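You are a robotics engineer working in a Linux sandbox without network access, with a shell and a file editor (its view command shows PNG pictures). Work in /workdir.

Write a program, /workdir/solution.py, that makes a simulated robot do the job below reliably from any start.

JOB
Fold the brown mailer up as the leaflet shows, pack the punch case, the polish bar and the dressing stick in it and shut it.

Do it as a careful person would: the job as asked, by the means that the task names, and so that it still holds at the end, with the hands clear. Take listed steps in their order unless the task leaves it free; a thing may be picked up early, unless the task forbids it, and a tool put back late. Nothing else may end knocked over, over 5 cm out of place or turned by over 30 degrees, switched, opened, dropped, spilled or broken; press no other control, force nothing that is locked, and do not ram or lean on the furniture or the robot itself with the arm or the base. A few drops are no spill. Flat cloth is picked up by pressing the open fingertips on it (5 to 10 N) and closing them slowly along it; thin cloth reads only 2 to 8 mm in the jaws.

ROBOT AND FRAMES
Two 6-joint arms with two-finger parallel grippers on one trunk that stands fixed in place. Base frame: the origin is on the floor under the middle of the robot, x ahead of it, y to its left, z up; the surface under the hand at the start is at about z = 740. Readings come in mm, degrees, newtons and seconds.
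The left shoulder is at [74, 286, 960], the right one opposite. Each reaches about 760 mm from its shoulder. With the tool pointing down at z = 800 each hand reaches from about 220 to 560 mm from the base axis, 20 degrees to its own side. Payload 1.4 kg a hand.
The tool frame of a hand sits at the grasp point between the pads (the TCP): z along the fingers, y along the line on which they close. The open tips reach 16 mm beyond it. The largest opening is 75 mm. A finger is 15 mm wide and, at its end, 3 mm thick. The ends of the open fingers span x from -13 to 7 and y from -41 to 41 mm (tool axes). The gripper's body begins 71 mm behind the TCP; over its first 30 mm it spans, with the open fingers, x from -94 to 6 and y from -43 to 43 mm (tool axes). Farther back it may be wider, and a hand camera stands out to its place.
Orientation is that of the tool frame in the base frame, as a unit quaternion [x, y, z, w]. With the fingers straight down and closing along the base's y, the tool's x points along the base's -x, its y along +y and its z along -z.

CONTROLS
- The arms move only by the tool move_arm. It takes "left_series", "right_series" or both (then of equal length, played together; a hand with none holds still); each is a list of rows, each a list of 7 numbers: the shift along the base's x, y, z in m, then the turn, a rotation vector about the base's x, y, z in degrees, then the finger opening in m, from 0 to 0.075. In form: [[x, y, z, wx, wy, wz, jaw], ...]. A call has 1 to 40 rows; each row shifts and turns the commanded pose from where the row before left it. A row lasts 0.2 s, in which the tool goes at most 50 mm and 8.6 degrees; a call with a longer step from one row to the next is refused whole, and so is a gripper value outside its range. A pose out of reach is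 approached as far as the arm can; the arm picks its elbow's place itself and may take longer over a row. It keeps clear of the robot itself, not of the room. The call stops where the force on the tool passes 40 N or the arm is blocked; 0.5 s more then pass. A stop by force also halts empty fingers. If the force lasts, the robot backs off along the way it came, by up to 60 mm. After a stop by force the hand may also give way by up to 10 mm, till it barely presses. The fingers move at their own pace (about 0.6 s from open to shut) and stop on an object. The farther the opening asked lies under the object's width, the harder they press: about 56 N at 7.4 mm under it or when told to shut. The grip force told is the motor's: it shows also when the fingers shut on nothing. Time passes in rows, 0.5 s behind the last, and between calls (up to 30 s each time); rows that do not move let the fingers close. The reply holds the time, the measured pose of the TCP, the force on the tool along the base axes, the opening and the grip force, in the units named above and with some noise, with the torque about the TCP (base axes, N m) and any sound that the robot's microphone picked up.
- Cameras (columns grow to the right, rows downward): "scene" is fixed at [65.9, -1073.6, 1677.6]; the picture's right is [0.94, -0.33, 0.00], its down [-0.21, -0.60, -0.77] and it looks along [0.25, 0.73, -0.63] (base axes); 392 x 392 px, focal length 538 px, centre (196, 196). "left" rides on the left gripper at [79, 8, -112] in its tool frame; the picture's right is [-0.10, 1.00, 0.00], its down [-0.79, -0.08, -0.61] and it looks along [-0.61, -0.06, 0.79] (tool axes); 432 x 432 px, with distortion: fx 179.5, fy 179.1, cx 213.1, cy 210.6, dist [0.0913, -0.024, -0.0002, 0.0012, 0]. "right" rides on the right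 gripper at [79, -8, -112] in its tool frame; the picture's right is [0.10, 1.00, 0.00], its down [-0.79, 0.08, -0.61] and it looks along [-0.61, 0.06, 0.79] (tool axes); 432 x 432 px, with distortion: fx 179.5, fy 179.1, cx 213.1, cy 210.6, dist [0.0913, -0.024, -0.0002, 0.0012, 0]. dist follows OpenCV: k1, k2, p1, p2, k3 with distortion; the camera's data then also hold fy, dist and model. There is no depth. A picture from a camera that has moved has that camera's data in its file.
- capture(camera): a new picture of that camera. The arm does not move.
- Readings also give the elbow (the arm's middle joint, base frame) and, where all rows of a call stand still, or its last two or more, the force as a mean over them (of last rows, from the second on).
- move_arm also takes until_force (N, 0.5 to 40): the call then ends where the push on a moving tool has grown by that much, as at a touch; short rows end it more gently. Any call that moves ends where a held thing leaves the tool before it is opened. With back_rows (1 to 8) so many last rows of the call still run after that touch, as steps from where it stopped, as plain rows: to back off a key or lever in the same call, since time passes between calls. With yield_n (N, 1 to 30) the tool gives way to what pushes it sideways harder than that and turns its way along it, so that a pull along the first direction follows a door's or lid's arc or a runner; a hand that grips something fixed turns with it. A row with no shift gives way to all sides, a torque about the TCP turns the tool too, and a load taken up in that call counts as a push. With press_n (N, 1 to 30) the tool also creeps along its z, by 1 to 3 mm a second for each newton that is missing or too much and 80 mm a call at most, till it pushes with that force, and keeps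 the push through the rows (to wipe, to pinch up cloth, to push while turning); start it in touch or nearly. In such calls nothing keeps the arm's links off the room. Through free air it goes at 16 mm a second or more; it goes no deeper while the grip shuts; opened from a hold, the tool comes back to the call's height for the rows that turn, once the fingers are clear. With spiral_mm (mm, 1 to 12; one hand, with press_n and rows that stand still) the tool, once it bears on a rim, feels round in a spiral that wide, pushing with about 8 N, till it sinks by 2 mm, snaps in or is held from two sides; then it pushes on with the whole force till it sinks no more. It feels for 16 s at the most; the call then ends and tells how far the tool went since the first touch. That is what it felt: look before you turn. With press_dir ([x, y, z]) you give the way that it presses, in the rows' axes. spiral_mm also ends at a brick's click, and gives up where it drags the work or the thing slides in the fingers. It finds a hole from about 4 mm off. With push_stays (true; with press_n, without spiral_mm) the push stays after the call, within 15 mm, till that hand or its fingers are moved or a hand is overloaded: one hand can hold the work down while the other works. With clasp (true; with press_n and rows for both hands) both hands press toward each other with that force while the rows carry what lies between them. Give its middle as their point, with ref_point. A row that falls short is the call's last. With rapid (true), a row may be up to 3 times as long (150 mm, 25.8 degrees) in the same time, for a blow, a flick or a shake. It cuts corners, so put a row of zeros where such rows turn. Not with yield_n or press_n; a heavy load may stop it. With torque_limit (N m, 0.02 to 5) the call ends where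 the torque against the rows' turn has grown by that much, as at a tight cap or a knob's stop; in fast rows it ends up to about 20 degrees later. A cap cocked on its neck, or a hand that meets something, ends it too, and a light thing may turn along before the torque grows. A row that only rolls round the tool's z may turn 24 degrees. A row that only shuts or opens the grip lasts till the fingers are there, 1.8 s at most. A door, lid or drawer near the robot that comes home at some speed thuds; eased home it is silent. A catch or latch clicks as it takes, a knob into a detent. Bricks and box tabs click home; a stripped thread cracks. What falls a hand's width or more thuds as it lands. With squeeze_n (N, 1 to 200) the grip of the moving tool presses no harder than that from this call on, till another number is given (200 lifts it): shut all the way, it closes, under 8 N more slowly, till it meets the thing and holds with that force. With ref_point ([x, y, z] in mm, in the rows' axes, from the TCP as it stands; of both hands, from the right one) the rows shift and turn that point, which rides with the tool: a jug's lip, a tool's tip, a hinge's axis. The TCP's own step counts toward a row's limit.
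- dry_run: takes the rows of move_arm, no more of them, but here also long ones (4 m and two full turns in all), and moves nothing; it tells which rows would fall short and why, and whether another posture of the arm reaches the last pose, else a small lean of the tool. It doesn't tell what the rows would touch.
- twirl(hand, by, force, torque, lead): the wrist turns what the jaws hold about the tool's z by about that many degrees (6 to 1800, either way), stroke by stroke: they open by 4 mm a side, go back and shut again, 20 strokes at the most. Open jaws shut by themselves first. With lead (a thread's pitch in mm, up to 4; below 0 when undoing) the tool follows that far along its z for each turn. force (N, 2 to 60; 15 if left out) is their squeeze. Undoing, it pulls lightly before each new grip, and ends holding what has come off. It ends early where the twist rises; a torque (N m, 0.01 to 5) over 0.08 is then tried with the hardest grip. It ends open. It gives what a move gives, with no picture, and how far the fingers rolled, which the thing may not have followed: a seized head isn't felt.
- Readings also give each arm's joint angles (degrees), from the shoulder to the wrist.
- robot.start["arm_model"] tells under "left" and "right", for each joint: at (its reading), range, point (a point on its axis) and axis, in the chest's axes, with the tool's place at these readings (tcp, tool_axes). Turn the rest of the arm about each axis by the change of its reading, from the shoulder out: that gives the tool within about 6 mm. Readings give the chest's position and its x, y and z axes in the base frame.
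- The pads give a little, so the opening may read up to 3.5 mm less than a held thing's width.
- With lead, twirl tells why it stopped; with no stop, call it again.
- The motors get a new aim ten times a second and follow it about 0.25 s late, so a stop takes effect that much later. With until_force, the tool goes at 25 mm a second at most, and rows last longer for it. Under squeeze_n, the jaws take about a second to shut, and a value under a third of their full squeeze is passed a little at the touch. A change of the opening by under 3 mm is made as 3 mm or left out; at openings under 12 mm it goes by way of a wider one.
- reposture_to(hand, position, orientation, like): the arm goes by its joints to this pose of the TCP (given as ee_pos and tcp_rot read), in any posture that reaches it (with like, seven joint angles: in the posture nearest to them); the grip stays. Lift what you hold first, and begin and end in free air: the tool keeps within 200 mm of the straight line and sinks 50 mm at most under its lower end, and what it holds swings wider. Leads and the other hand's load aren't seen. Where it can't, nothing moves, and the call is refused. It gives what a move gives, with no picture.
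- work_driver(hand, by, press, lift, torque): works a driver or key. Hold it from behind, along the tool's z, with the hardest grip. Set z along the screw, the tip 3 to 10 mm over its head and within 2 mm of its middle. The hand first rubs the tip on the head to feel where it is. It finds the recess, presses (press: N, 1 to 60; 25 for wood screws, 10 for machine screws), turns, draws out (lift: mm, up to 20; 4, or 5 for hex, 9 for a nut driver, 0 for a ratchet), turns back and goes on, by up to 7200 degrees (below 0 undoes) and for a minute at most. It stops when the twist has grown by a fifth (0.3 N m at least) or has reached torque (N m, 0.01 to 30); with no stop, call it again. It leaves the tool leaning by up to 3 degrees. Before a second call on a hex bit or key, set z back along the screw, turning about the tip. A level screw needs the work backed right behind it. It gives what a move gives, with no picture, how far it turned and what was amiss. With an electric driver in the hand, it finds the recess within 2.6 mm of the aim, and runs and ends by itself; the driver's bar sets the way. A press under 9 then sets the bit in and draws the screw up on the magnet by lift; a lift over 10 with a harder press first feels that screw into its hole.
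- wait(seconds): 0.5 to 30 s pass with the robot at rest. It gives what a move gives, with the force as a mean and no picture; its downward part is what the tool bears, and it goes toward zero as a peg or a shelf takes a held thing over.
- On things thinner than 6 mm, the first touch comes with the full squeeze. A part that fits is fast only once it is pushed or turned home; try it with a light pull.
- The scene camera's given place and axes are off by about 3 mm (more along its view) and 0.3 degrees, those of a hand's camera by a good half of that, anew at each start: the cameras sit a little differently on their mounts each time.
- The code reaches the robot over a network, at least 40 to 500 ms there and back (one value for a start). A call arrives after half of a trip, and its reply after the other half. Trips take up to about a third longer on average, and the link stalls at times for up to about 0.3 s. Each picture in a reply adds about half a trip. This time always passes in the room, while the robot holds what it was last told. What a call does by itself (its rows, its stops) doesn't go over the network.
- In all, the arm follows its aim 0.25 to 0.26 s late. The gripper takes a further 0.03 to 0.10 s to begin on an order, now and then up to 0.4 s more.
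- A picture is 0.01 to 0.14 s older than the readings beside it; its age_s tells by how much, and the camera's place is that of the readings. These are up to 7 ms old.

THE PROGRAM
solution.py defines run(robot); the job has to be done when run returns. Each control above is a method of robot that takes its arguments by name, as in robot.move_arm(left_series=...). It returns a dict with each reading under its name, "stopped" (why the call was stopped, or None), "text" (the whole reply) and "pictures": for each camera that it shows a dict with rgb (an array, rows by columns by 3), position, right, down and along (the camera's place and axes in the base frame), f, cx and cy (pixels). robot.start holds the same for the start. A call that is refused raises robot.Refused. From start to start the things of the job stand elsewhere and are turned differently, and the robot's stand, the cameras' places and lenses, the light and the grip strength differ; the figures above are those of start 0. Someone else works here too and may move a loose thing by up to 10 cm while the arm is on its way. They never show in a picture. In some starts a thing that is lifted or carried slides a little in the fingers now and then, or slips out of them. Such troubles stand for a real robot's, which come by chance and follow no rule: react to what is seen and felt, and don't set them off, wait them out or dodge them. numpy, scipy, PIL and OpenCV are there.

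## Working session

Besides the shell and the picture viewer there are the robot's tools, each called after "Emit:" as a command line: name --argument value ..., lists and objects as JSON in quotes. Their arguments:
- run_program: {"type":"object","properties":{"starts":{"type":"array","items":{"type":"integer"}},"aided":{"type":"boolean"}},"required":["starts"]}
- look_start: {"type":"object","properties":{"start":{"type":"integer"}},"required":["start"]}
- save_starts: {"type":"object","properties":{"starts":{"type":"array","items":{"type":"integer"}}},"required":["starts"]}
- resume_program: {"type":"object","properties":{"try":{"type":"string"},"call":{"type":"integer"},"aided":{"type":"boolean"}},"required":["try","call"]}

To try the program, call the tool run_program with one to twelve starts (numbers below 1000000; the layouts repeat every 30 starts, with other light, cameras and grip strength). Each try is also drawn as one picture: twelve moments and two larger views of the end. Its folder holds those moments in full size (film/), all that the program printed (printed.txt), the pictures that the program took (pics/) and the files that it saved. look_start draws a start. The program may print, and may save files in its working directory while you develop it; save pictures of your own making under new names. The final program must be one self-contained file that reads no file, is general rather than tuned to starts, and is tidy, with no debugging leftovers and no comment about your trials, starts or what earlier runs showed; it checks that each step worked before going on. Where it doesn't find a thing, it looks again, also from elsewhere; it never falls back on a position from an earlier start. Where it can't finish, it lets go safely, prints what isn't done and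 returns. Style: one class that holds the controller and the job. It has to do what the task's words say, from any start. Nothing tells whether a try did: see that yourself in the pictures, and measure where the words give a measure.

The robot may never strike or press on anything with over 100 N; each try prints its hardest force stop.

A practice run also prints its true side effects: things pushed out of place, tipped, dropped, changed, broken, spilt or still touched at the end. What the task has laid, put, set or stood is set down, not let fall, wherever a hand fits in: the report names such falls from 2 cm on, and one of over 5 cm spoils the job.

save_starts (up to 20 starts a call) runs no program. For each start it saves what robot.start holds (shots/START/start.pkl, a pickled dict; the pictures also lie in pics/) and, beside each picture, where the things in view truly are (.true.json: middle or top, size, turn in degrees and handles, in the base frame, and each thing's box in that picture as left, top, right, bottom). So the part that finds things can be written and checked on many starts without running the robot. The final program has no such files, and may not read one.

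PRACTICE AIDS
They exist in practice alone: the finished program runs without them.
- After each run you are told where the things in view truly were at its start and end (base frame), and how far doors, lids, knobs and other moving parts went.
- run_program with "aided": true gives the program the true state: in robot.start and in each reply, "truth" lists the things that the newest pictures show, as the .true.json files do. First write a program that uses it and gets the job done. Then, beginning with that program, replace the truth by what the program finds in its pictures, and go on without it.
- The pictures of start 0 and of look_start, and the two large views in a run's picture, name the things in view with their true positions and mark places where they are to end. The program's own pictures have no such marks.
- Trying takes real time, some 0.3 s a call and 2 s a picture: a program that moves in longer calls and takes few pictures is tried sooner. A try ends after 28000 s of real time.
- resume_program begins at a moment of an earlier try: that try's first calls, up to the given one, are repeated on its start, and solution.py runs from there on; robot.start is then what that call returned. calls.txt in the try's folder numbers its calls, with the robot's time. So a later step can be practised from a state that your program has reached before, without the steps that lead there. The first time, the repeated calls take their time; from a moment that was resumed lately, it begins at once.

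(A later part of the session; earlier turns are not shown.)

```bash
cd /workdir && cat src/c_arm.py src/d_eye.py
```

```text
class Packer:
    """Drives the two arms, keeps track of the mailer and the packs, and does the job."""

    def __init__(self, robot):
        self.robot, self.reading = robot, robot.start
        self.error = {side: np.zeros(len(ARM_ERROR)) for side in SIDES}
        self.aim, self.sent, self.trend, self.trim = {}, {}, {}, {}
        for side in SIDES:
            self.take_over(side)
        self.clicks, self.busy = 0, 1
        self.place, self.angles = np.array([340.0, 0.0, 0.0]), dict(FLAT)
        self.packs, self.packed, self.clicked, self.locked = {}, [], [], []
        self.lead, self.stations, self.floor = -1, {}, None
        self.tries = Counter()

    # ---------------------------------------------------------------------------------- controller

    def read_tool(self, side):
        return (np.array(self.reading[HAND[side] + "_ee_pos"]),
                Rotation.from_quat(self.reading[HAND[side] + "_tcp_rot"]).as_matrix())

    def opening(self, side):
        return self.reading[HAND[side] + "_gripper_width"]

    def joints(self, side):
        return joints_for(side, *self.read_tool(side)) - BACKLASH * self.trend[side]

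    def links(self, side):
        return self.joints(side) + sag(side, self.joints(side))

    def pose(self, side):
        return Pose(*true_tool(side, self.links(side), self.error[side]))

    def joints_to(self, side, pose):
        """What the joints read when the hand is truly at this pose."""
        error, foot = self.error[side], arm_foot(side)
        back = rot(-error[9:12])
        q = joints_for(side, foot + back @ (pose.tcp - error[6:9] - foot), back @ pose.axes) - error[:6]
        return q - sag(side, q)

    def take_over(self, side):
        """Goes on from where the hand is measured to be, as the robot does after a stop."""
        jaw = self.aim[side].jaw if side in self.aim else self.opening(side)
        self.trend[side], self.trim[side] = np.zeros(6), np.zeros(6)
        self.aim[side], self.sent[side] = self.pose(side)._replace(jaw=jaw), self.read_tool(side)

    def catch_up(self, side):
        """Where a free hand has come to rest shows how far the robot's command has strayed from the one sent."""
        (tcp, axes), (sent, sent_axes) = tool_at(side, self.joints(side) + STICTION * self.trend[side]), self.sent[side]
        share = np.interp(norm(tcp - sent), (3, 10), (0.3, 1))
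        self.sent[side] = sent + share * (tcp - sent), rot(share * rot_vector(axes @ sent_axes.T)) @ sent_axes

    def row_to(self, side, pose):
        """The next row.  It leads the soft joints by what friction and the load hold them back."""
        q = self.joints_to(side, pose)
        self.trend[side] = np.clip(self.trend[side] + 10 * (q - self.joints_to(side, self.aim[side])), -1, 1)
        points, axes, tcp, _ = arm_chain(side, q)
        torque = np.cross(axes, (tcp - points) / 1000) @ pose.load[:3] + axes @ pose.load[3:]
        lead = STICTION * self.trend[side] + self.trim[side] + torque / STIFFNESS
        tcp, axes = tool_at(side, np.clip(q + lead, JOINT_LOW, JOINT_HIGH))
        shift, turn = tcp - self.sent[side][0], rot_vector(axes @ self.sent[side][1].T)
        self.aim[side], self.sent[side] = pose, (tcp, axes)
        return np.r_[shift / 1000, turn, np.clip(pose.jaw, 0, 75) / 1000]

    def play(self, steps, squeeze=None):
        """Runs each hand through its poses, one to a row.  Raises when the arm meets something hard."""
        options = {} if squeeze is None else {"squeeze_n": squeeze}
        done, count = 0, max(map(len, steps.values()))
        while done < count:
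            series, marks = {side: [] for side in steps}, []
            while done < count and len(marks) < 32:
                rows = {side: self.row_to(side, poses[min(done, len(poses) - 1)]) for side, poses in steps.items()}
                parts = 1 + int(max(max(norm(row[:3]) / 0.048, norm(row[3:6]) / 8.4) for row in rows.values()))
                done += 1
                marks += [done] * parts
                for side, row in rows.items():
                    series[side] += [[*(row[:6] / parts), row[6]]] * parts
            self.reading = self.robot.move_arm(
                **{HAND[side] + "_series": rows for side, rows in series.items()}, **options)
            text, stopped = self.reading["text"], self.reading["stopped"]
            self.clicks += "click" in text
            if stopped or "out of reach" in text:
                for side in SIDES:
                    if side in steps or f"({HAND[side]} hand)" in text:
                        self.take_over(side)
                row = re.search(r"stopped in row (\d+).*left the tool", text)
                if stopped and not row:
                    raise RuntimeError(f"the arm was stopped: {stopped}")
                if row:
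                    done = marks[min(int(row[1]), len(marks)) - 1]

    def move(self, side, *path, other=(), speed=35, rows=None, hold=0, squeeze=None):
        """Moves a hand (and the other one with it) in straight lines, at speed mm a row or in rows rows each."""
        steps, self.busy = {}, side
        for hand, poses in ((side, path), (-side, other)):
            start = self.aim[hand]
            for end in poses:
                shift, turn = end.tcp - start.tcp, rot_vector(end.axes @ start.axes.T)
                load, jaw = end.load - start.load, start.jaw if end.jaw is None else end.jaw
                count = rows or int(np.ceil(max(1, norm(shift) / speed, norm(turn) / 7 + norm(load[:3]) / 5)))
                steps.setdefault(hand, []).extend(
                    Pose(start.tcp + u * shift, rot(u * turn) @ start.axes, jaw, start.load + u * load)
                    for u in np.linspace(0, 1, count + 1)[1:])
                start = steps[hand][-1]
        self.play({hand: poses + poses[-1:] * hold for hand, poses in steps.items()}, squeeze)

    def travel(self, side, *path, other=(), hold=0):
        """Moves through free air, joint by joint."""
        steps = {}
        for hand, poses in ((side, path), (-side, other)):
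            start = self.aim[hand]
            for end in poses:
                self.trim[hand] = np.zeros(6)
                q0, q1 = joints_for(hand, *start[:2]), joints_for(hand, *end[:2])
                count = 1 + int(max(abs(q1 - q0).max() / 7, norm(end.tcp - start.tcp) / 35))
                jaw = start.jaw if end.jaw is None else end.jaw
                steps.setdefault(hand, []).extend(
                    Pose(*tool_at(hand, q), jaw) for q in np.linspace(q0, q1, count + 1)[1:])
                start = steps[hand][-1]
        self.play({hand: poses + poses[-1:] * hold for hand, poses in steps.items()})

    def settle(self, side):
        """Corrects, in free air, what the hand is off its aim, coming up to it anew each time."""
        aim = self.aim[side]
        for _ in range(3):
            if norm(self.pose(side).tcp - aim.tcp) > 1.5:
                self.trim[side] += 0.7 * (self.joints_to(side, aim) - self.joints(side))
                self.move(side, *[drawn_back(aim, distance) for distance in (6, 6, 3, 0)], rows=1, hold=1)

    def grip(self, side, jaw, squeeze=200, hold=3):
        self.move(side, self.aim[side]._replace(jaw=jaw), hold=hold, squeeze=squeeze)

    # -------------------------------------------------------------------------------------- seeing

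    def shoot(self, side):
        picture = self.robot.capture(camera=HAND[side])["pictures"][HAND[side]]
        tcp, axes = self.read_tool(side)
        return Shot(side, self.links(side), picture, axes.T @ (picture["position"] - tcp),
                    axes.T @ np.column_stack([picture["right"], picture["down"], picture["along"]]))

    def view(self, shot):
        return make_view(shot.picture, *true_camera(shot, self.error[shot.side]))

    def lookout(self, side):
        """Where a hand waits, with the mailer in its camera's view."""
        return posture(side, *LOOKOUTS[-1], 75)

    def both_to(self, spec):
        """Both hands to a posture, in free air."""
        self.travel(1, posture(1, *spec, 75), other=[posture(-1, *spec, 75)], hold=2)
        for side in SIDES:
            self.catch_up(side)

    def withdraw(self):
        self.both_to(LOOKOUTS[-1])

    def shots_from(self, postures):
        shots = []
        for spec in postures:
            self.both_to(spec)
            shots += [self.shoot(side) for side in SIDES]
        if postures[-1] != LOOKOUTS[-1]:
            self.withdraw()
        return shots

    def calibrate(self, shots):
        """Finds the flat blank and the arms' errors.  Tells whether the pictures agree on them."""
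        self.place = max((search_place([self.view(shot)], (340, 0, 0), FLAT, 200, 50) for shot in shots[:2]),
                         key=lambda found: found[1])[0]
        for reach in (60, 0):
            sightings = []
            for shot in shots:
                view = self.view(shot)
                taken = search_place([view], self.place, FLAT, reach, 12)[0] if reach else self.place
                view, information, agreeing = fit_camera(view, taken)
                if agreeing > 40:
                    sightings.append((shot, view, information, taken))
            if len(sightings) < len(shots) / 2:
                return False
            self.error, self.place, misses = fit_arms(sightings, self.error, self.place)
        return np.sum(misses < 6) > 0.7 * len(shots)

    def look(self, before, troubled=False):
        """Finds out what has come of a step: the angles it was to give, those before it, or others."""
        fixed = [(part, side) for part in LOCKED for side in self.locked]
        changed = [name for name in CREASES if self.angles[name] != before[name]]
        guesses = [self.angles] + [before] * any(abs(self.angles[name] - before[name]) > 20 for name in changed)
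        changed += [wall for wall in ("front", "back") if before[wall] > 5]
        views = []
        for postures in (LOOKOUTS, SEARCH):
            views = [self.view(shot) for shot in self.shots_from(postures)][::-1] + views
            unsure = [name for name in CREASES if name not in fixed and (troubled or name in changed)]
            _, place, angles = max((track_mailer(views, self.place, guess, unsure, fixed) for guess in guesses),
                                   key=lambda found: found[0])
            if outline_found(views, place, angles) > 0.45:
                self.place, self.angles = place, angles
                return
            troubled = True
        raise RuntimeError("the mailer is not to be seen")

    def side_of(self, name):
        return 1 if self.packs[name][1] > self.place[1] else -1

    def leaning_toward(self, side, point):
        """How the hand is turned to work at a point of the table: along the arm, and away from the mailer."""
        out = point - arm_foot(side)[:2]
        aside = np.interp(side * (point[1] - self.place[1]), (180, 280), (35, 0)) * bool(self.locked)
        return rz(bearing(*out)) @ ry(-np.interp(norm(out), (170, 300, 500, 625), (-20, 0, 15, 42))) @ rx(-side * aside)

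    def sees_pack(self, name, side, pose):
        self.travel(side, pose, other=[self.lookout(-side)], hold=2)
        score, place = find_pack(self.view(self.shoot(side)), name, self.floor)
        if score > 0.7:
            self.packs[name] = np.array(place)
        return score > 0.7

    def look_for(self, name):
        """Finds a pack from above its last known place.  If it is not there, first from farther off."""
        def seen_from_above():
            side, point = self.side_of(name), self.packs[name][:2]
            point = point + 35 * unit(point - arm_foot(side)[:2])
            return self.sees_pack(name, side, drawn_back(hand_pose((*point, TABLE), self.leaning_toward(side, point), 75), 130))

        if not seen_from_above():
            sides = self.side_of(name), -self.side_of(name)
            if not any(self.sees_pack(name, side, posture(side, *spec, 75)) for side in sides for spec in SEARCH):
                raise RuntimeError(f"the {name} is not to be seen")
            seen_from_above()

    def sees_inside(self, side, name, level):
        """Whether this pack's colour shows inside the box."""
        view, (turn, origin) = self.view(self.shoot(side)), mailer_frame(self.place)
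        grid = np.stack(np.meshgrid(np.arange(-54, 55, 3), np.arange(-84, 85, 3), [level + PACKS[name][2]]), -1)
        return 9 * sample(paint(view, name), project(view, grid[:, :, 0] @ turn.T + origin)).sum() > 300
```

```bash
cd /workdir && sed -n 1,85p src/b_pics.py
```

```text
# ------------------------------------------------------------------------------------ the pictures

# A picture with the camera's true place and axes (columns: right, down, along) and maps made from it.
View = namedtuple("View", "picture eye axes card table evidence warmth slope")
# Edges of the mailer that a view should show: points, their image normals, panels, and which have no card behind.
Edges = namedtuple("Edges", "points normals panels open")


def tints(rgb):
    """Red over green, green over blue, and the brightness of each pixel."""
    red, green, blue = np.moveaxis(cv2.GaussianBlur(rgb.astype(np.float32), (0, 0), 0.6), 2, 0)
    total = red + green + blue + 20
    return (red - green) / total, (green - blue) / total, total


def make_view(picture, eye, axes):
    rgb = picture["rgb"].astype(np.float32)
    warm, yellow, total = tints(rgb)
    card = (warm > 0.005) & (warm < 0.17) & (yellow > 0.04) & (yellow < 0.2) & (warm + 0.5 * yellow > 0.055)
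    table = (warm < 0.005) & (yellow - warm > 0.04) & (yellow > -0.025) & (yellow < 0.11) & (total > 100)
    evidence = cv2.pyrDown(np.float32(card) - (table | ~card & (total > 250)))
    light = np.log(cv2.GaussianBlur(rgb, (0, 0), 0.8) + 15)
    dx, dy = (cv2.Sobel(light, -1, *order, scale=1 / 8) for order in ((1, 0), (0, 1)))
    slope = np.dstack([(dx * dx).mean(2), (dx * dy).mean(2), (dy * dy).mean(2)])
    return View(picture, eye, axes, np.float32(card), np.float32(table), evidence,
                rgb @ np.float32([1, -0.5, -0.5]), slope)


def paint(view, name):
    """The pixels with the colour that tells a pack."""
    warm, yellow, _ = tints(view.picture["rgb"])
    return {"punch case": (warm > 0.2) & (yellow < 0.08), "polish bar": (yellow < -0.12) & (warm < -0.04),
            "dressing stick": (yellow > 0.15) & (yellow - warm > 0.13)}[name].astype(np.float32)


def project(view, points):
    """Pixels of points; those behind the camera or far to its side land outside the picture."""
    picture, local = view.picture, (points - view.eye) @ view.axes
    x, y = np.moveaxis(local[..., :2] / np.maximum(local[..., 2:], 1), -1, 0)
    k1, k2, p1, p2, _ = picture.get("dist", np.zeros(5))
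    r2 = np.minimum(x * x + y * y, 3.2)
    gain = 1 + k1 * r2 + k2 * r2 * r2 + 2 * np.clip(p1 * y + p2 * x, -0.1, 0.1)
    return np.stack([picture["f"] * (x * gain + p2 * r2) + picture["cx"],
                     picture.get("fy", picture["f"]) * (y * gain + p1 * r2) + picture["cy"]], -1)


def sample(image, pixels):
    """The image at an array (rows, columns, 2) of pixels; zero outside it."""
    return cv2.remap(image, np.clip(pixels, -9, 9999).astype(np.float32), None, cv2.INTER_LINEAR)


def visible_edges(view, frames, chosen=slice(None)):
    """Those of the chosen samples of the panels' rims that should show as an edge in this view."""
    panels, faces = RIM_PANEL[chosen], frames.turns[..., 2]
    points = placed(frames, panels, RIM[chosen])
    outward = placed(frames, panels, RIM[chosen] + RIM_OUT[chosen]) - points
    face, ray = faces[panels], points - view.eye
    along = np.cross(face, outward)
    across = unit(np.cross(ray, along))
    across *= np.sign((across * outward).sum(1))[:, None]
    gap = across * (2 * norm(ray) / view.picture["f"])[:, None]
    inside, depth = first_hit(view.eye, points - gap, frames)
    outside, beyond = first_hit(view.eye, points + gap, frames)
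    steps = (abs((faces[outside] * face).sum(1)) < 0.8) | ((beyond - np.minimum(depth, 9)) * norm(ray) > 20)
    points = points + HALF * face * np.sign((across * face).sum(1))[:, None]
    pixels = project(view, points)
    seen = (inside == panels) & (outside != panels) & ((outside < 0) | steps) & (beyond > 0.97)
    seen &= (pixels > 3).all(1) & (pixels < np.array(view.card.shape[::-1]) - 4).all(1)
    tangent, out = project(view, points + along) - pixels, project(view, points + across) - pixels
    normals = unit(tangent[:, ::-1] * (1, -1))
    normals *= np.sign((normals * out).sum(1))[:, None]
    seen &= norm(tangent) * norm(ray) / view.picture["f"] > 0.3
    return Edges(points[seen], normals[seen], panels[seen], outside[seen] < 0)


def profile(view, edges, offsets):
    """Pixels across each edge, and how steeply the picture changes there in that direction."""
    pixels = project(view, edges.points)[:, None] + offsets[:, None] * edges.normals[:, None]
    nx, ny = edges.normals.T
    weights = np.stack([nx * nx, 2 * nx * ny, ny * ny], 1)[:, None]
    return pixels, np.sqrt(np.maximum((sample(view.slope, pixels) * weights).sum(2), 0))


def find_edges(view, edges, reach):
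    """Where the picture has each edge, within reach pixels, and the weight that finding deserves."""
```

```bash
cd /workdir && sed -n 1,250p src/e_fold.py
```

```text
    # ---------------------------------------------------------------------------- holds on the card

    def at(self, point, turn=EYE, jaw=None, spot=TIP, force=ZERO, moment=ZERO):
        """Like hand_pose, in the mailer frame."""
        frame, origin = mailer_frame(self.place)
        return hand_pose(origin + frame @ point, frame @ turn, jaw, spot, frame @ force, frame @ moment)

    def tip(self, side):
        """Where a hand's fingertips are in the mailer frame."""
        (frame, origin), pose = mailer_frame(self.place), self.pose(side)
        return (pose.tcp + pose.axes @ TIP - origin) @ frame

    def on_panel(self, name, angles, point, depth=HALF):
        """Where a point of the flat blank is at these crease angles, and its panel's axes (mailer frame)."""
        turn, shift = (part[NUMBER[name]] for part in panel_frames(ZERO, {**self.angles, **angles}))
        return turn @ (*point, depth) + shift - TABLE * UP, turn

    def face_grip(self, side, name, angles, point, azimuth, jaw=None, force=ZERO, through=None, moment=ZERO):
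        """The jaws on both faces of a panel, the hand lying in its plane toward azimuth."""
        tip, turn = self.on_panel(name, angles, point)
        z, y = -rz(azimuth)[:, 0], -side * UP
        lever = ZERO if through is None else through - tip
        axes = turn @ np.column_stack([np.cross(y, z), y, z])
        return self.at(tip, axes @ DOWN, jaw, TIP, force, moment + np.cross(lever, force) / 1000)

    def poke(self, name, angles, point, turn, force=0.0, down=0.0):
        """The shut fingertips against a panel's outer face, pushing to fold it."""
        tip, axes = self.on_panel(name, angles, point, 0)
        inward, tool = axes[:, 2], turn @ DOWN
        tip = tip - inward * (8 * abs(tool[:, 0] @ inward) + 3 * abs(tool[:, 1] @ inward))
        return self.at(tip, turn, 0, TIP, force * (inward - down * UP))

    def hold_down(self, side, point, turn, force, way=UP, spot=CORNER):
        """Sets the shut fingertips down along way and keeps them pressing.  Returns the way back."""
        def above(distance, press=0):
            return self.at(point + distance * way, turn, 0, spot, -press * UP)

        clear = min(115, 190 - 1.7 * point[2])
        self.travel(side, above(clear))
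        self.move(side, above(8), speed=20)
        self.settle(side)
        self.move(side, above(0), above(0, force), speed=4, hold=1)
        return above(0), above(clear)

    def hold_bottom(self, side, force):
        """Holds the mailer by its bottom, reaching in under the standing lid."""
        turn = ry(-23) @ rx(-4 * side)
        return self.hold_down(side, np.array([-12, 37 * side, 2]), turn, force, turn[:, 2])

    def pinch(self, side, hinge, azimuth, length, top, tilt=0, inset=3):
        """Tips up a flat panel between one fingertip on its crease and one at its edge.

        Only friction holds the first fingertip, so it presses hard and the hand draws toward the crease.
        Returns the pose as a function of height, lean and opening, and whether the panel came along.
        """
        inward, shut = rz(azimuth)[:, 0], length - inset - 1.5
        point, wide = np.array([*hinge, 0]) - inset * inward, min(75, shut + 8)

        def pose(height, lean, jaw=None, span=wide, press=0, draw=0, lift=0):
            back = tilt + max(0, tilt) * max(0, lean - 10) / 15
            turn = rz(azimuth) @ ry(lean) @ rx(side * back) @ rz(90 * side)
            spot = ({1: 7, 0: -1, -1: -9}[np.sign(tilt)], -side * span / 2, 16)
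            return self.at(point + height * UP, turn, jaw, spot, draw * inward - press * UP,
                           np.cross(turn[:, 1] * side * span, lift * UP) / 1000)

        def pinching(lean):
            return pose(0, lean, shut - 17, shut, np.interp(lean, (15, 45), (22, 15)),
                        np.interp(lean, (15, 35), (4.5, 0)), np.interp(lean, (0, 7), (0, 2.5)))

        self.move(side, pose(30, -2.2, wide))
        self.move(side, pose(8, -2.2), speed=15)
        self.settle(side)
        self.move(side, pose(0, -2.2), pose(0, -2.2, None, wide, 22), speed=4, hold=1)
        self.move(side, *map(pinching, [-2.2] * 4 + [*sweep(-2.2, 1, 0.5), 2, 4, 7]), rows=1, squeeze=12)
        self.move(side, *map(pinching, sweep(7, top, 5)))
        return pose, self.reading[HAND[side] + "_gripper_force"] > 4

    # ------------------------------------------------------------------------------------- folding

    def slide_to(self, goal):
        """Slides the flat blank to a place with a fingertip on each side wall."""
        start, press = self.place.copy(), 7

        def pose(side, place, height=2, down=0.0, pull=ZERO):
            near = min(start[0] - side * 210 * sin(start[2]), goal[0] - side * 210 * sin(goal[2]))
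            frame, origin = mailer_frame(place)
            return hand_pose(origin + frame @ (np.clip(270 - near, -15, 45), 210 * side, height),
                             rx(-8 * side) @ rz(-45 * side), 0, TIP, pull - down * UP)

        def both(*stages, **options):
            self.move(1, *[pose(1, *stage) for stage in stages],
                      other=[pose(-1, *stage) for stage in stages], **options)

        def path(side):
            way = pose(side, goal).tcp - pose(side, start).tcp
            return [pose(side, start + share * (goal - start), 2, press, 0.6 * press * way / max(6, norm(way)))
                    for share in (0, *sweep(0, 1, 10 / farthest))]

        farthest = max(norm(pose(side, goal).tcp - pose(side, start).tcp) for side in SIDES)
        self.travel(1, pose(1, start, 110), other=[pose(-1, start, 110)])
        both((start, 14))
        both((start,), (start, 2, press), rows=3)
        self.move(1, *path(1), other=path(-1), rows=1, hold=2)
        both((goal, 2, press / 2), (goal,), (goal, 14), rows=2)
        both((goal, 110))
        self.place = np.array(goal, float)

    def carry_to(self, goal):
        """Takes the blank to a place by its standing front wall."""
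        side = self.lead

        def pose(wall, jaw=None, out=0):
            return self.face_grip(-side, "front", {"front": wall}, (-104 - out, 40 * side), 180, jaw)

        self.travel(side, pose(self.angles["front"], 50, 75))
        self.move(side, pose(self.angles["front"]), speed=20)
        self.grip(side, 0, hold=4)
        if self.opening(side) > 1:
            self.place = np.array(goal, float)
            self.move(side, pose(88), speed=12, hold=1)
            self.angles["front"] = 84
        self.grip(side, 30, hold=2)
        self.move(side, pose(88, None, 75))

    def crease_front(self):
        """Tips the front wall up far enough for a fingertip to get behind its edge."""
        side = self.lead
        self.travel(side, self.at((-97, 68 * side, 110), rz(90 * side), 75))
        pose, _ = self.pinch(side, (-59, 68 * side), 0, 72.5, 38)
        self.move(side, pose(3, 38, 75), hold=2, squeeze=200)
        self.move(side, pose(15, 27), pose(26, 5), pose(100, 0))
        self.angles["front"] = 13

    def raise_front(self):
        """Hooks the front wall up and presses it far over, so that it springs back to upright."""
        side, start, top = self.lead, self.angles["front"], 156

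        def pose(angle, radius, depth=0.0, jaw=28.0, inward=0.0, onward=0.0, down=0.0, clear=0.0):
            out, over = -ry(angle)[:, 0], ry(angle)[:, 2]
            point = np.array([-59, 68 * side, HALF]) + radius * out - (HALF + clear) * over
            return self.at(point, rz(90 * side), jaw, (-1, side * jaw / 2, 16 - depth),
                           onward * over - inward * out - down * UP)

        def hook(angle, radius=72.5, share=1.0, clear=0.0):
            return pose(angle, radius, np.interp(angle, (60, 85), (9, 14)), np.interp(angle, (60, 85), (75, 28)),
                        share * np.interp(angle, (40, 80), (4, 0)), share * wall_moment(angle) / 0.0725, 0, clear)

        start = min(start, 80)
        before = hook(start, 80, 0, 8 * sin(start))
        self.travel(side, lifted(before, 90), other=[self.at((20, -110 * side, 130), rx(25 * side), 0)])
        self.move(side, lifted(before, 12))
        release = self.hold_down(-side, np.array([28, 5 * side, 2]), rx(38 * side), 20)
        self.settle(side)
        self.move(side, before, speed=5)
        self.move(side, pose(start, 72.5, 9, before.jaw, 4 * (start < 60)), speed=4, hold=1)
        self.move(side, *[hook(angle) for angle in sweep(start, 85, 5)])
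        self.move(side, *[pose(angle, 59, onward=wall_moment(angle) / 0.059) for angle in sweep(85, 135, 6)])
        self.move(side, pose(137, 59, onward=1, down=7), rows=3)
        self.move(-side, *release)
        self.move(side, pose(146, 59, onward=1, down=13), pose(top, 59, onward=1, down=21), rows=4, hold=2)
        self.move(side, *[pose(angle, 59, down=(angle - 83) / 10) for angle in (top, 148, 140, 132, 125)])
        self.move(side, *[pose(angle, 59) for angle in (110, 95, 85)], pose(85, 130), speed=30)
        self.angles.update({"front": 83, ("front ear", 1): -8, ("front ear", -1): -8})

    def raise_back(self):
        """One hand tips the back wall up, the other takes it by an ear and turns it far over."""
        side, top = self.lead, 153
        start = self.angles["back"] if self.angles["back"] > 40 else 58
        ear = ("back ear", -side)

        def hold(angle, jaw=None, out=0, moment=0.0, down=0.0):
            bend = np.interp(angle, (58, 80, 105, 135, 145, 155), (5, 0, 0, -9, -19, -42))
            couple = moment / 0.118
            through = np.array([59 * (down - couple) / (down + couple + 1e-9), -95 * side, 0])
            return self.face_grip(-side, ear, {"back": angle, ear: bend}, (112 + 0.44 * out, -side * (131 + 0.9 * out)),
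                                  -63 * side, jaw, -(couple + down) * UP, through)

        def turning(angle):
            binding = np.interp(angle, (137, 143, 155), (0, 0.25, 0.5))
            return hold(angle, None, 0, wall_moment(angle) + binding, np.interp(angle, (135, 145), (2, 5)))

        pinched = None
        if self.angles["back"] <= 40:
            self.travel(side, self.at((-20, 117 * side, 140), EYE, 75), self.at((90, 117 * side, 90), rz(-90 * side)))
            pinched, held = self.pinch(side, (59, 117 * side), 180, 69.5, start + 1, -3, 6)
            if not held:
                self.move(side, pinched(3, start, 75), hold=2, squeeze=200)
                self.move(side, pinched(30, 0), pinched(100, 0))
                self.angles["back"] += 6
                return
            self.angles["back"] = start
        self.travel(-side, hold(start, 36, 32))
        self.move(-side, hold(start), speed=20)
        self.grip(-side, 0)
        held = self.opening(-side) > 1
        if pinched:
            self.move(side, pinched(3, start, 75), other=[turning(start)], hold=2)
            self.move(side, pinched(25, start - 5), self.at((20, 215 * side, 130), rx(-25 * side) @ rz(-90 * side), 0))
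        if held:
            self.move(-side, *map(turning, [*sweep(start, 135, 5), *sweep(135, top, 1.5)]), hold=2)
            self.move(-side, *[hold(angle, down=np.interp(angle, (85, 148), (0, 4)))
                               for angle in (top, *sweep(top, 86, 10))], hold=1)
            self.angles["back"] = 83
        self.grip(-side, 36, hold=2)
        self.move(-side, hold(86 if held else start, None, 32))

    def fold_ears(self, side):
        """Pushes the ears of one side far in, so that they come to rest square to their walls."""
        release = self.hold_bottom(-side, 15)
        for wall in ("back", "front"):
            if self.angles[wall + " ear", side] < EAR_IN:
                self.fold_ear(side, wall)
        self.travel(side, self.lookout(side))
        self.move(-side, *release)

    def fold_ear(self, side, wall):
        name, (end, top) = (wall + " ear", side), {"back": (1, 166), "front": (-1, 155)}[wall]
        start, standing = self.angles[name] - 40, min(self.angles[wall], 84)
        stages, *leans = np.array(EAR_LEANS[wall]).T

        def pose(angle, height, force=0.0):
            back, out, yaw = (np.interp(angle, stages, lean) for lean in leans)
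            return self.poke(name, {wall: standing, name: angle}, (end * (59 + height), 142 * side),
                             ry(-back) @ rx(-side * out) @ rz(side * yaw), force, 0.6 * (angle > 55))

        def push(angle):
            return 0.032 * (0.4 * max(angle, 0) + 8) * (angle > -5)

        self.travel(side, drawn_back(pose(start, 24), 100))
        self.move(side, pose(start, 24), speed=20)
        self.settle(side)
        self.move(side, *[pose(angle, np.interp(angle, (55, top), (24, 13)), push(angle))
                          for angle in [*sweep(start, 130, 6), *sweep(130, top, 4)]], hold=2)
        self.move(side, *[pose(angle, np.interp(angle, (95, top), (9, 13)), push(top) * (angle - 85) / (top - 85))
                          for angle in sweep(top, 95, 7.5)], pose(72, 10), drawn_back(pose(72, 10), 100))
        self.angles[name] = 85

    def ear_grip(self, side, wall, angle, jaw=None, down=0):
        end = 1 if wall == "back" else -1
        point = np.array([59 * end, 96 * side, HALF]) + ry(-end * (angle - 78)) @ (-25 * end, 0, 47)
        turn = ry(-29 - end * (4 + 0.6 * (angle - 78)))
        return self.at(point, turn, jaw, TIP, -down * UP, np.array([0, -0.015 * end * down, 0]))

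    def take_ear(self, side, wall):
        """Takes a standing wall by its ear, or by the side wall round it."""
        self.travel(side, drawn_back(self.ear_grip(side, wall, self.angles[wall], 40), 60))
        self.move(side, self.ear_grip(side, wall, self.angles[wall]), speed=20)
        self.grip(side, 0, 12, 4)

    def set_wall(self, side, wall, angle):
```

```bash
cd /workdir && sed -n 250,480p src/e_fold.py
```

```text
    def set_wall(self, side, wall, angle):
        """Turns a wall that is held by its ear, and holds the mailer down by it."""
        self.move(side, self.ear_grip(side, wall, angle, None, 4), rows=5, hold=1, squeeze=12)
        self.grip(side, 0, hold=1)

    def leave_ear(self, side):
        self.grip(side, 40, hold=3)
        self.move(side, drawn_back(self.aim[side], 60))

    def stand_wall(self, side, wall):
        self.take_ear(side, wall)
        self.set_wall(side, wall, 94)
        self.angles[wall] = 82
        self.leave_ear(side)

    def on_side(self, side, outer, top, inner, radius):
        """A point on the face of the inner wall that lay on the table, and that face's inward normal."""
        angles = {("outer", side): outer, ("top", side): top, ("inner", side): inner}
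        point, axes = self.on_panel(("inner", side), angles, (8, (178.2 + radius) * side), 0)
        return point, axes[:, 2]

    def inner_finger(self, side, point, tilt, jaw, force=ZERO, lean=33):
        turn = rz(side * 15 * min(1, tilt / 30) * (lean - 10) / 23) @ ry(-lean) @ rx(-side * tilt)
        return self.at(point, turn, jaw, (4 * (lean > 12), -side * jaw / 2, 16), force)

    def astride(self, side, top, inner, radius):
        """One finger behind the standing outer wall, the other on the inner wall."""
        point, inward = self.on_side(side, 88, top, inner, radius)
        wide = 101 - side * point[1]
        high = np.clip(point[2] - 35, 0, np.sqrt(max(75 ** 2 - wide ** 2, 0)))
        push = 2 * (inward[2] - side * inward[1])
        return self.inner_finger(side, point, bearing(wide, high), np.hypot(wide, high), push * UP)

    def lift_side(self, side):
        """Gets the fingertips under a side wall's edge, raises it and opens the jaws over its top.

        The back wall leans open till then, or the foot of its ear would jam the side wall.
        """
        def pose(stage, radius, lean=33, clear=4, jaw=0):
            point, inward = self.on_side(side, *stage, radius)
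            return self.inner_finger(side, point - clear * inward, 50, jaw, inward, lean)

        stages = [(3, 2, 18), (15, 5, 20), (30, 7, 22), (45, 8, 22), (65, 8, 22), (80, 8, 22)]
        self.move(side, self.inner_finger(side, (8, 262 * side, 7), 50, 0, lean=10), speed=20)
        self.move(side, self.inner_finger(side, (8, 235 * side, 6), 50, 0, lean=10), speed=8)
        self.move(side, *map(pose, stages, np.linspace(52, 44, 6), np.linspace(10, 33, 6)), speed=12)
        self.angles.update({("outer", side): 88, ("top", side): 30, ("inner", side): 30})
        if not self.locked:
            self.set_wall(-side, "back", 94)
        self.move(side, pose(stages[-1], 44, clear=2, jaw=75), hold=2)
        self.move(side, *[self.astride(side, *stage) for stage in ((30, 25, 44), (55, 28, 46), (75, 30, 48), (90, 35, 51))],
                  rows=3, squeeze=200)

    def push_side(self, side):
        """Raises a side wall that was rolled before and has sprung open."""
        def pose(outer):
            tilt = min(115 - outer, 72)
            point = self.on_panel(("outer", side), {("outer", side): outer}, (8, 153 * side), 0)[0]
            return self.inner_finger(side, point + 75 * rx(-side * tilt) @ (0, -side, 0), tilt, 75)

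        start = self.angles["outer", side] - 14
        self.move(side, drawn_back(pose(start), 50))
        self.move(side, *map(pose, [start, *sweep(start, 88, 10)]), speed=12, squeeze=200)

    def roll_side(self, side):
        """Raises a side wall, rolls its inner half in over the ears and presses the tabs home."""
        sprung = self.angles["outer", side] > 30 and self.angles["top", side] + self.angles["inner", side] > 70
        self.travel(side, self.inner_finger(side, (8, 270 * side, 60 + 60 * sprung), 50, 75 * sprung, lean=10))
        self.take_ear(-side, "back")
        self.set_wall(-side, "back", 87 if self.locked else 94 if sprung else 78)
        clicks, self.angles["back"] = self.clicks, 86
        (self.push_side if sprung else self.lift_side)(side)
        self.angles.update({(part, side): angle for part, angle in LOCKED.items()}, front=87, back=87)
        closing = [(95, 48, 54), (95, 60, 56), (95, 72, 58), (92, 84, 58), (90, 90, 58)]
        self.move(side, *[self.astride(side, *stage) for stage in closing], rows=3)
        for jaw in (9.7, 9.2, 10.2):
            self.grip(side, 0)
            if self.opening(side) > 5:
                self.press_tabs(side, jaw)
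            if self.clicks > clicks:
                self.clicked.append(side)
                self.grip(side, 30, hold=2)
                break
        else:
            opening = [(90, 90, 58), (60, 100, 50), (55, 70, 46), (45, 50, 44)]
            self.move(side, *[self.astride(side, *stage) for stage in opening], rows=3, squeeze=200)
            self.grip(side, 75, hold=1)
            self.angles.update({("outer", side): 48, ("top", side): 48, ("inner", side): 59})
        self.move(side, drawn_back(self.aim[side], 100), speed=20)
        self.leave_ear(-side)

    def crease_side(self, side):
        """Tips the inner half of a side wall up far enough for the fingertips to get under it."""
        self.travel(side, self.at((-42, 215 * side, 120), ry(-8), 75))
        pose, _ = self.pinch(side, (-42, 178.2 * side), -90 * side, 71.1, 39, 8)
        self.move(side, pose(3, 38, 75), hold=2, squeeze=200)
        self.move(side, pose(16, 27), pose(50, 0))
        self.angles["inner", side] = 13

    def tab_press(self, side, height, jaw=None, palm=0):
        """The jaws astride a double wall, the palm bearing on its top."""
        turn = ry(-34)
        moment = np.cross(turn @ DOWN @ (7, 0, -87), -palm * UP) / 1000
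        return self.at((10, 95 * side, height), turn, jaw, TIP, -palm * UP, moment)

    def press_tabs(self, side, jaw):
        self.move(side, self.tab_press(side, 17, 14), hold=2)
        self.move(side, self.tab_press(side, 13, jaw, 3), rows=3, hold=1)
        for palm in (10, 16, 21, 25):
            self.move(side, self.tab_press(side, max(7, self.tip(side)[2] - 4), None, palm), rows=3, hold=1)
            if self.reading[HAND[side] + "_force"][2] > 28:
                break
        self.move(side, self.tab_press(side, 12, None, 2), rows=3)

    def seat_side(self, side):
        """Presses the wall that was locked first fully home, now that the ends stand square."""
        above = drawn_back(self.tab_press(side, 17, 40), 100)
        self.travel(side, above)
        self.move(side, self.tab_press(side, 22), speed=20, squeeze=200)
        self.settle(side)
        self.press_tabs(side, 9.7)
        self.grip(side, 30, hold=2)
        self.move(side, above, speed=20)

    # ------------------------------------------------------------------------------------ shutting

    def tuck_grip(self, side, bend=0.0, jaw=None, out=0, moment=0.0):
        point = np.array([287 + out * cos(55), side * (62 + out * sin(55))])
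        return self.face_grip(side, "tuck", {"tuck": bend}, point, 55 * side, jaw, moment=np.array([0, -moment, 0]))

    def take_tuck(self, side):
        bend = self.angles["tuck"]
        self.travel(side, self.tuck_grip(side, bend, 40, 70))
        self.move(side, self.tuck_grip(side, bend, None, 15))
        self.settle(side)
        self.move(side, self.tuck_grip(side, bend), speed=10)
        self.grip(side, 0, hold=4)
        if self.opening(side) < 1:
            raise RuntimeError("the tuck flap is not in the jaws")

    def leave_tuck(self, side):
        self.grip(side, 30, hold=2)
        self.move(side, self.tuck_grip(side, self.angles["tuck"], None, 70))

    def fold_wing(self, side):
        """Pushes a wing of the lid far in while the other hand holds the lid by its tuck flap."""
        name, top = ("wing", side), 160
        start = self.angles[name] - 16

        def pose(angle, force=0.0):
            back = np.interp(angle, (-15, 30, 90, 162), (-8, 3, 18, 42))
            return self.poke(name, {name: angle}, (198, 137.3 * side), ry(-back) @ rx(-45 * side) @ rz(65 * side), force)

        def push(angle):
            return 0.05 * (0.4 * max(angle, 0) + 8) * (angle > -5)

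        self.take_tuck(-side)
        self.travel(side, drawn_back(pose(start), 60))
        self.move(side, pose(start), speed=20)
        self.move(side, *[pose(angle, push(angle)) for angle in [*sweep(start, 130, 8), *sweep(130, top, 3)]], hold=2)
        self.move(side, *[pose(angle, push(top) * max(0, angle - 88) / (top - 88)) for angle in sweep(top, 75, 12.5)],
                  drawn_back(pose(75), 60))
        self.angles[name] = 95
        self.leave_tuck(-side)

    def hold_wall(self, side):
        """Holds the box by the top of a side wall, clear of the lid's way."""
        return self.hold_down(side, np.array([-10, 96 * side, 77]), rx(-45 * side), 12, unit(np.array([0, 0.6 * side, 1])), TIP)

    def bend_tuck(self):
        side = -1
        release = self.hold_wall(-side)
        self.take_tuck(side)
        self.move(side, *[self.tuck_grip(side, bend, moment=0.22 * min(1, bend / 14))
                          for bend in sweep(self.angles["tuck"], 80, 9)], hold=1)
        self.move(side, *[self.tuck_grip(side, bend, moment=tuck_moment(bend)) for bend in (70, 55, 42)])
        self.angles["tuck"] = 41
        self.leave_tuck(side)
        self.move(-side, *release)

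    def shut_lid(self):
        """Takes lid and tuck flap in the fork of the jaws, leads the flap in and presses the lid down."""
        side, on_lid, on_tuck = -1, 42, 48
        hinge = np.array([59, -25, HALF]) + 72.7 * ry(-self.angles["back"])[:, 0]

        def way(angle):
            return np.array([-sin(angle), 0, cos(angle)])

        def touches(lid, tuck):
            fold = hinge + 115 * way(lid)
            return (fold - on_lid * way(lid) + HALF * way(lid - 90),
                    fold + on_tuck * way(lid + tuck) + HALF * way(lid + tuck - 90))

        def by_tuck(lid, tuck, lean, clear=0):
            across = 1000 * tuck_moment(tuck) / on_tuck
            along = (1000 * lid_moment(lid) - across * (on_tuck + 115 * cos(tuck))) / (115 * sin(tuck))
            point = touches(lid, tuck)[1] + (clear + 0.1 * max(0, 20 - lid)) * way(lid + tuck - 90)
            return self.at(point, ry(-lean) @ rx(max(0, 20 - 0.7 * lid)) @ rz(90), 75, (-1, 37.5, 16),
                           across * way(lid + tuck + 90) + along * way(lid + tuck))

        def by_both(lid, tuck, narrower):
            back, front = touches(lid, tuck)
            middle, span = (back + front) / 2, back - front
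            out = unit(middle - hinge)
            force = np.cross(out, (0, 1, 0)) * 1000 * lid_moment(lid) / norm(middle - hinge) - 4 * out
            return self.at(middle, ry(-bearing(span[0], span[2])) @ rz(90), norm(span) - narrower, TIP, force)

        def by_lid(lid, lean, force, jaw=75, clear=0):
            return self.at(touches(lid, 90)[0] + clear * way(lid - 90), ry(-lean) @ rz(90), jaw,
                           (-1, -jaw / 2, 16), force * way(lid + 90))

        release = self.hold_wall(-side)
        self.travel(side, self.at((-20, -140, 260), ry(-20) @ rx(25) @ rz(50), 75), by_tuck(0, 40, 18, 30))
        self.move(side, by_tuck(0, 40, 18, 2), speed=10)
        self.move(side, by_tuck(7, 50, 15), by_tuck(14, 59, 10), by_tuck(26, 64, 2), by_tuck(33, 74, -4), rows=3)
        self.angles.update(lid=40, tuck=100)
        self.move(side, by_both(36, 85, 0), by_both(40, 100, 2), by_both(44, 114, 6), rows=3, hold=2, squeeze=10)
        self.angles.update(lid=60, tuck=110)
        self.move(side, by_both(52, 114, 6), by_both(58, 114, 6), by_both(63, 114, 6), rows=3)
        self.move(side, by_lid(66, 20, 3, 58), by_lid(72, 4, 4, 60), rows=3, squeeze=200)
        self.angles.update(lid=90, tuck=90)
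        self.move(side, by_lid(80, -2, 5, 60), by_lid(88, -6, 7, 60), by_lid(90, -6, 12, 60), rows=3, hold=2)
        self.move(side, by_lid(90, -6, 0, 60), by_lid(90, -6, 0, 60, 70), rows=3)
        self.move(-side, *release)
```

```bash
cd /workdir && cat src/f_pack.py src/g_job.py
```

```text
    # ------------------------------------------------------------------------------------- packing

    def needed_floor(self):
        """The cells that the mailer and the hands at work on it will sweep."""
        if self.locked:
            return abs(CELLS[..., 1] - self.place[1]) < 170
        stops = [self.place, *self.stations.values()]
        middle = [name for name in PANELS if name == "base" or name[0] in ("outer", "top", "inner")]
        outlines = [outline for start, end, names in zip(stops, stops[1:], (PANELS, PANELS, middle))
                    for u in np.linspace(0, 1, 8) for outline in footprint(start + u * (end - start), names)]
        beside = np.array([(-60, -315), (-60, 315), (75, 315), (75, -315)]) + stops[-1][:2]
        return on_map([*outlines, beside], 10) | (abs(CELLS[..., 1] - stops[-1][1]) < 170)

    def spot_for(self, name, packs):
        """The nearest place in easy reach and out of the way that a pack can be slid to, and how dear that is."""
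        here, side = packs[name], self.side_of(name)
        others = [pack_outline(other, place) for other, place in packs.items() if other != name]
        shape = np.uint8(on_map([pack_outline(name, np.array([*CELLS[15, 15, :2], here[2]]))])[:31, :31])
        mailer = footprint(self.place, ["base"] if self.locked else PANELS)
        passable = cv2.erode(np.float32(self.floor & ~on_map(others + mailer)), shape)
        free = cv2.erode(np.uint8(self.floor & ~self.needed_floor() & ~on_map(others, 22)), shape) > 0
        reach = norm((CELLS - arm_foot(side))[..., :2])
        spots = CELLS[free & (reach > 245) & (reach < 480) & (CELLS[..., 1] * side > 225)][:, :2]
        if not len(spots):
            return here, 1e4
        ways = here[:2] + np.linspace(0, 1, 30)[:, None] * (spots[:, None] - here[:2])
        blocked = 1 - sample(passable, (ways - CELLS[0, 0, :2])[..., ::-1] / CELL).mean(1)
        costs = norm(spots - here[:2]) * (1 + 10 * blocked)
        return np.r_[spots[costs.argmin()], here[2]], costs.min()

    def pack_in_the_way(self):
        """The pack that is best slid aside first, and where to; None when the blank has room."""
        plans = []
        for order in permutations(self.packs):
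            packs, total = dict(self.packs), 0
            for name in order:
                packs[name], cost = self.spot_for(name, packs)
                total += cost
            plans.append((total, [(name, packs[name]) for name in order
                                  if norm(packs[name] - self.packs[name]) > 16 and self.tries["slide the " + name] < 3]))
        return next(iter(min(plans, key=lambda plan: plan[0])[1]), None)

    def slide_pack(self, name, spot):
        """Slides a pack over the table with a fingertip on it, a little behind its middle lest it tip."""
        side, way, top = self.side_of(name), unit(spot[:2] - self.packs[name][:2]), PACKS[name][2]
        start, end = self.packs[name][:2] - 4 * way, spot[:2] - 4 * way

        def pose(point, height, press=0.0, pull=0.0):
            turn = self.leaning_toward(side, point)
            corner = np.clip(-1 + 100 * turn[2, 0], -9, 7)
            return hand_pose((*point, TABLE + height), turn, 0, (corner, 0, 16), np.r_[pull * way, -press])

        self.travel(side, drawn_back(pose(start, top), 70))
        self.move(side, pose(start, top + 10))
        self.settle(side)
        self.move(side, pose(start, top), pose(start, top, 5), pose(start, top, 5, 2), rows=3)
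        for share in sweep(0, 1, 50 / norm(end - start)):
            point = start + share * (end - start)
            self.move(side, pose(point, top, 5, 2), speed=12)
            if self.pose(side).tcp[2] < self.aim[side].tcp[2] - 10:
                break
        self.move(side, pose(point, top), pose(point, top + 15), drawn_back(pose(point, top), 70))
        self.packs[name] = np.r_[point, spot[2]]
        self.look_for(name)

    def pick(self, name):
        """Grips a pack across its width and lifts it.  Tells whether it is held."""
        side, (x, y, yaw), width = self.side_of(name), self.packs[name], PACKS[name][1]
        out = np.array([x, y, 960]) - arm_foot(side)
        along = bearing(*out[:2]) - 12 * side
        turn = rz((yaw - along + 90) % 180 - 90 + along)

        def pose(height, jaw=None):
            nearer = unit(out) * np.interp(norm(out), (400, 495), (0, 0.8)) * max(0, height - 25)
            return hand_pose(np.array([x, y, TABLE + height]) - nearer, turn, jaw, ON_PACK)

        self.travel(side, pose(80, width + 26))
        self.move(side, pose(25))
        self.settle(side)
        self.move(side, pose(3), speed=12, hold=1)
        self.grip(side, 0, 20, 5)
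        if not self.holds(side, name):
            self.grip(side, width + 26)
        self.move(side, pose(18), pose(110), speed=25, hold=1)
        return self.holds(side, name)

    def holds(self, side, name):
        return 12 < self.opening(side) < PACKS[name][1] + 4

    def pack(self, name):
        """Lays a pack in the box, on those before it, where the hand has room beside the lid."""
        self.look_for(name)
        spot = self.spot_for(name, self.packs)[0]
        if norm(spot - self.packs[name]) > 16:
            self.slide_pack(name, spot)
        side, width, lean = self.side_of(name), PACKS[name][1], 13
        level = 2 * HALF + sum(PACKS[other][2] for other in self.packed)

        def pose(above, jaw=None):
            turn = ry(-lean) @ rz(-90 * side)
            return drawn_back(self.at((12, 0, level + 3 + width / 2 * sin(lean)), turn, jaw, ON_PACK), above)

        way_in = [self.at((-30, 280 * side, 130), ry(-lean) @ rz(-50 * side), None, ON_PACK),
                  self.at((-50, 160 * side, 120), ry(-lean) @ rz(-70 * side), None, ON_PACK), pose(115 - level)]
        if not self.pick(name):
            return
        self.travel(side, *way_in)
        if self.holds(side, name):
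            self.move(side, pose(12), speed=25)
            self.settle(side)
            self.move(side, pose(-1), speed=5, hold=2)
            self.grip(side, width + 10, hold=4)
            self.move(side, pose(110 - level), speed=25, hold=1)
        if self.sees_inside(side, name, level):
            self.packed.append(name)
            del self.packs[name]
        self.travel(side, self.at((-40, 160 * side, 140), ry(-lean) @ rz(-60 * side)))

    # ------------------------------------------------------------------------------------- the job

    def get_ready(self):
        """Finds the blank, the arms' errors, the free table and the packs, and chooses where to work."""
        for _ in range(3):
            shots = self.shots_from(SURVEY)
            if self.calibrate(shots):
                break
        else:
            raise RuntimeError("the flat mailer is not to be seen")
        views = [self.view(shot) for shot in shots]
        self.floor = map_floor(views, self.place)
        for name in PACKS:
            score, self.packs[name] = max(find_pack(view, name, self.floor) for view in views)
            self.packs[name] = np.array(self.packs[name] if score > 0.6 else self.place)
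            self.look_for(name)
        ahead = CELLS[:, 0, 0][self.floor[:, abs(CELLS[0, :, 1]) < 150].mean(1) > 0.6]
        edge, end = ahead[0], ahead[np.argmax(np.diff(ahead, append=9999) > 30)]
        taken = CELLS[0, :, 1][self.floor[abs(CELLS[:, 0, 0] - 395) < 70].mean(0) < 0.7]
        middle = max(0, taken[taken < 0].max(initial=-600) + 340) + min(0, taken[taken > 0].min(initial=600) - 320)
        self.lead = side = 1 if self.place[1] - 3 * self.place[2] + 10 * middle > 0 else -1
        swing = np.interp(end, (640, 690), (32, 22))
        self.stations = {"front": np.array([max(min(385, end - 340 + swing), edge + 135), 40 * side, -swing * side]),
                         "back": np.array([max(min(355, end - 322), edge + 70), 45 * side, -4 * side]),
                         "sides": np.array([390, middle, 0])}

    def at_station(self, station, what, action):
        """The step itself if the blank lies where it is done, else the slide that takes it there."""
        off = self.place - self.stations[station]
        if norm(off[:2]) < 16 and abs(off[2]) < 4.5:
            return what, action
        shift = self.carry_to if self.angles["front"] > WALL_UP else self.slide_to
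        return f"take the blank to where I {what}", lambda: shift(self.stations[station])

    def note_locks(self):
        """A side wall is locked when it stays up by itself, and has clicked or been pressed twice."""
        for side in SIDES:
            pressed = side in self.clicked or self.tries[f"roll the {HAND[side]} wall in"] > 1
            if pressed and side not in self.locked and self.angles["outer", side] > 80:
                self.locked.append(side)
                self.angles.update({(part, side): angle for part, angle in LOCKED.items()})

    def next_step(self):
        """The first step of the leaflet that is not done as things stand: its name and how it is done."""
        angles = self.angles
        for wall, side in product(("front", "back"), SIDES):
            if not self.locked and 35 < angles[wall] < WALL_UP + 6 and angles[wall + " ear", side] > 50:
                return f"stand the {wall} wall up", lambda: self.stand_wall(side, wall)
        if not self.locked and angles["front"] < WALL_UP:
            if angles["front"] >= 6:
                return self.at_station("front", "raise the front wall", self.raise_front)
            if aside := self.pack_in_the_way():
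                return "slide the " + aside[0], lambda: self.slide_pack(*aside)
            return self.at_station("front", "crease the front wall", self.crease_front)
        if not self.locked and angles["back"] < WALL_UP:
            return self.at_station("back", "raise the back wall", self.raise_back)
        loose = [side for side in SIDES if side not in self.locked]
        for side in loose:
            if min(angles["front ear", side], angles["back ear", side]) < EAR_IN:
                return self.at_station("sides", f"fold the {HAND[side]} ears in", lambda: self.fold_ears(side))
        for side in loose:
            if angles["outer", side] + angles["top", side] + angles["inner", side] < 10:
                return self.at_station("sides", f"crease the {HAND[side]} wall", lambda: self.crease_side(side))
        if loose:
            side, rolling = loose[-1], f"roll the {HAND[loose[-1]]} wall in"
            if not self.locked and angles["front"] < 82 and self.tries["stand the front wall up"] <= self.tries[rolling]:
                return "stand the front wall up", lambda: self.stand_wall(-side, "front")
            return self.at_station("sides", rolling, lambda: self.roll_side(side))
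        if not self.tries["seat the first wall"]:
            return self.at_station("sides", "seat the first wall", lambda: self.seat_side(self.locked[0]))
        for name in PACKS:
            if name not in self.packed:
                return self.at_station("sides", "pack the " + name, lambda: self.pack(name))
        if angles["lid"] > LID_SHUT:
            return None
        for side in SIDES:
            if angles["wing", side] < WING_IN:
                return self.at_station("sides", f"bend the {HAND[side]} wing", lambda: self.fold_wing(side))
        if angles["tuck"] < 28:
            return self.at_station("sides", "bend the tuck flap", self.bend_tuck)
        return "shut the lid", self.shut_lid

    def let_go(self):
        """Takes the load off both hands, opens them and draws them clear, the one that holds the mailer last."""
        for side in (self.busy, -self.busy):
            self.take_over(side)
            here = self.aim[side]
            if here.tcp[2] < TABLE + 170 or self.opening(side) > 1:
                self.grip(side, min(75, self.opening(side) + 25))
                self.move(side, drawn_back(self.aim[side], 90), speed=20)

    def work(self):
        """Does step after step, each time the first that the pictures show as not done."""
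        self.get_ready()
        while step := self.next_step():
            (what, action), before, troubled = step, dict(self.angles), False
            self.tries[what] += 1
            if self.tries[what] > 7:
                raise RuntimeError(f"I cannot {what}")
            try:
                action()
            except (RuntimeError, self.robot.Refused) as trouble:
                print(f"Trouble as I {what}: {trouble}")
                troubled = True
                self.let_go()
            self.withdraw()
            self.look(before, troubled)
            self.note_locks()

    def undone(self):
        jobs = ["fold the mailer up"] * (len(self.locked) < 2)
        jobs += [f"pack the {name}" for name in PACKS if name not in self.packed]
        return ", ".join(jobs + ["shut the mailer"])

    def run(self):
        try:
            self.work()
            print("The mailer is folded up, packed and shut.")
        except (RuntimeError, self.robot.Refused) as trouble:
            print(f"I stop because {trouble}. Not done: {self.undone()}.")
            with suppress(RuntimeError, self.robot.Refused):
                self.let_go()
                self.withdraw()


def run(robot):
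    Packer(robot).run()
```

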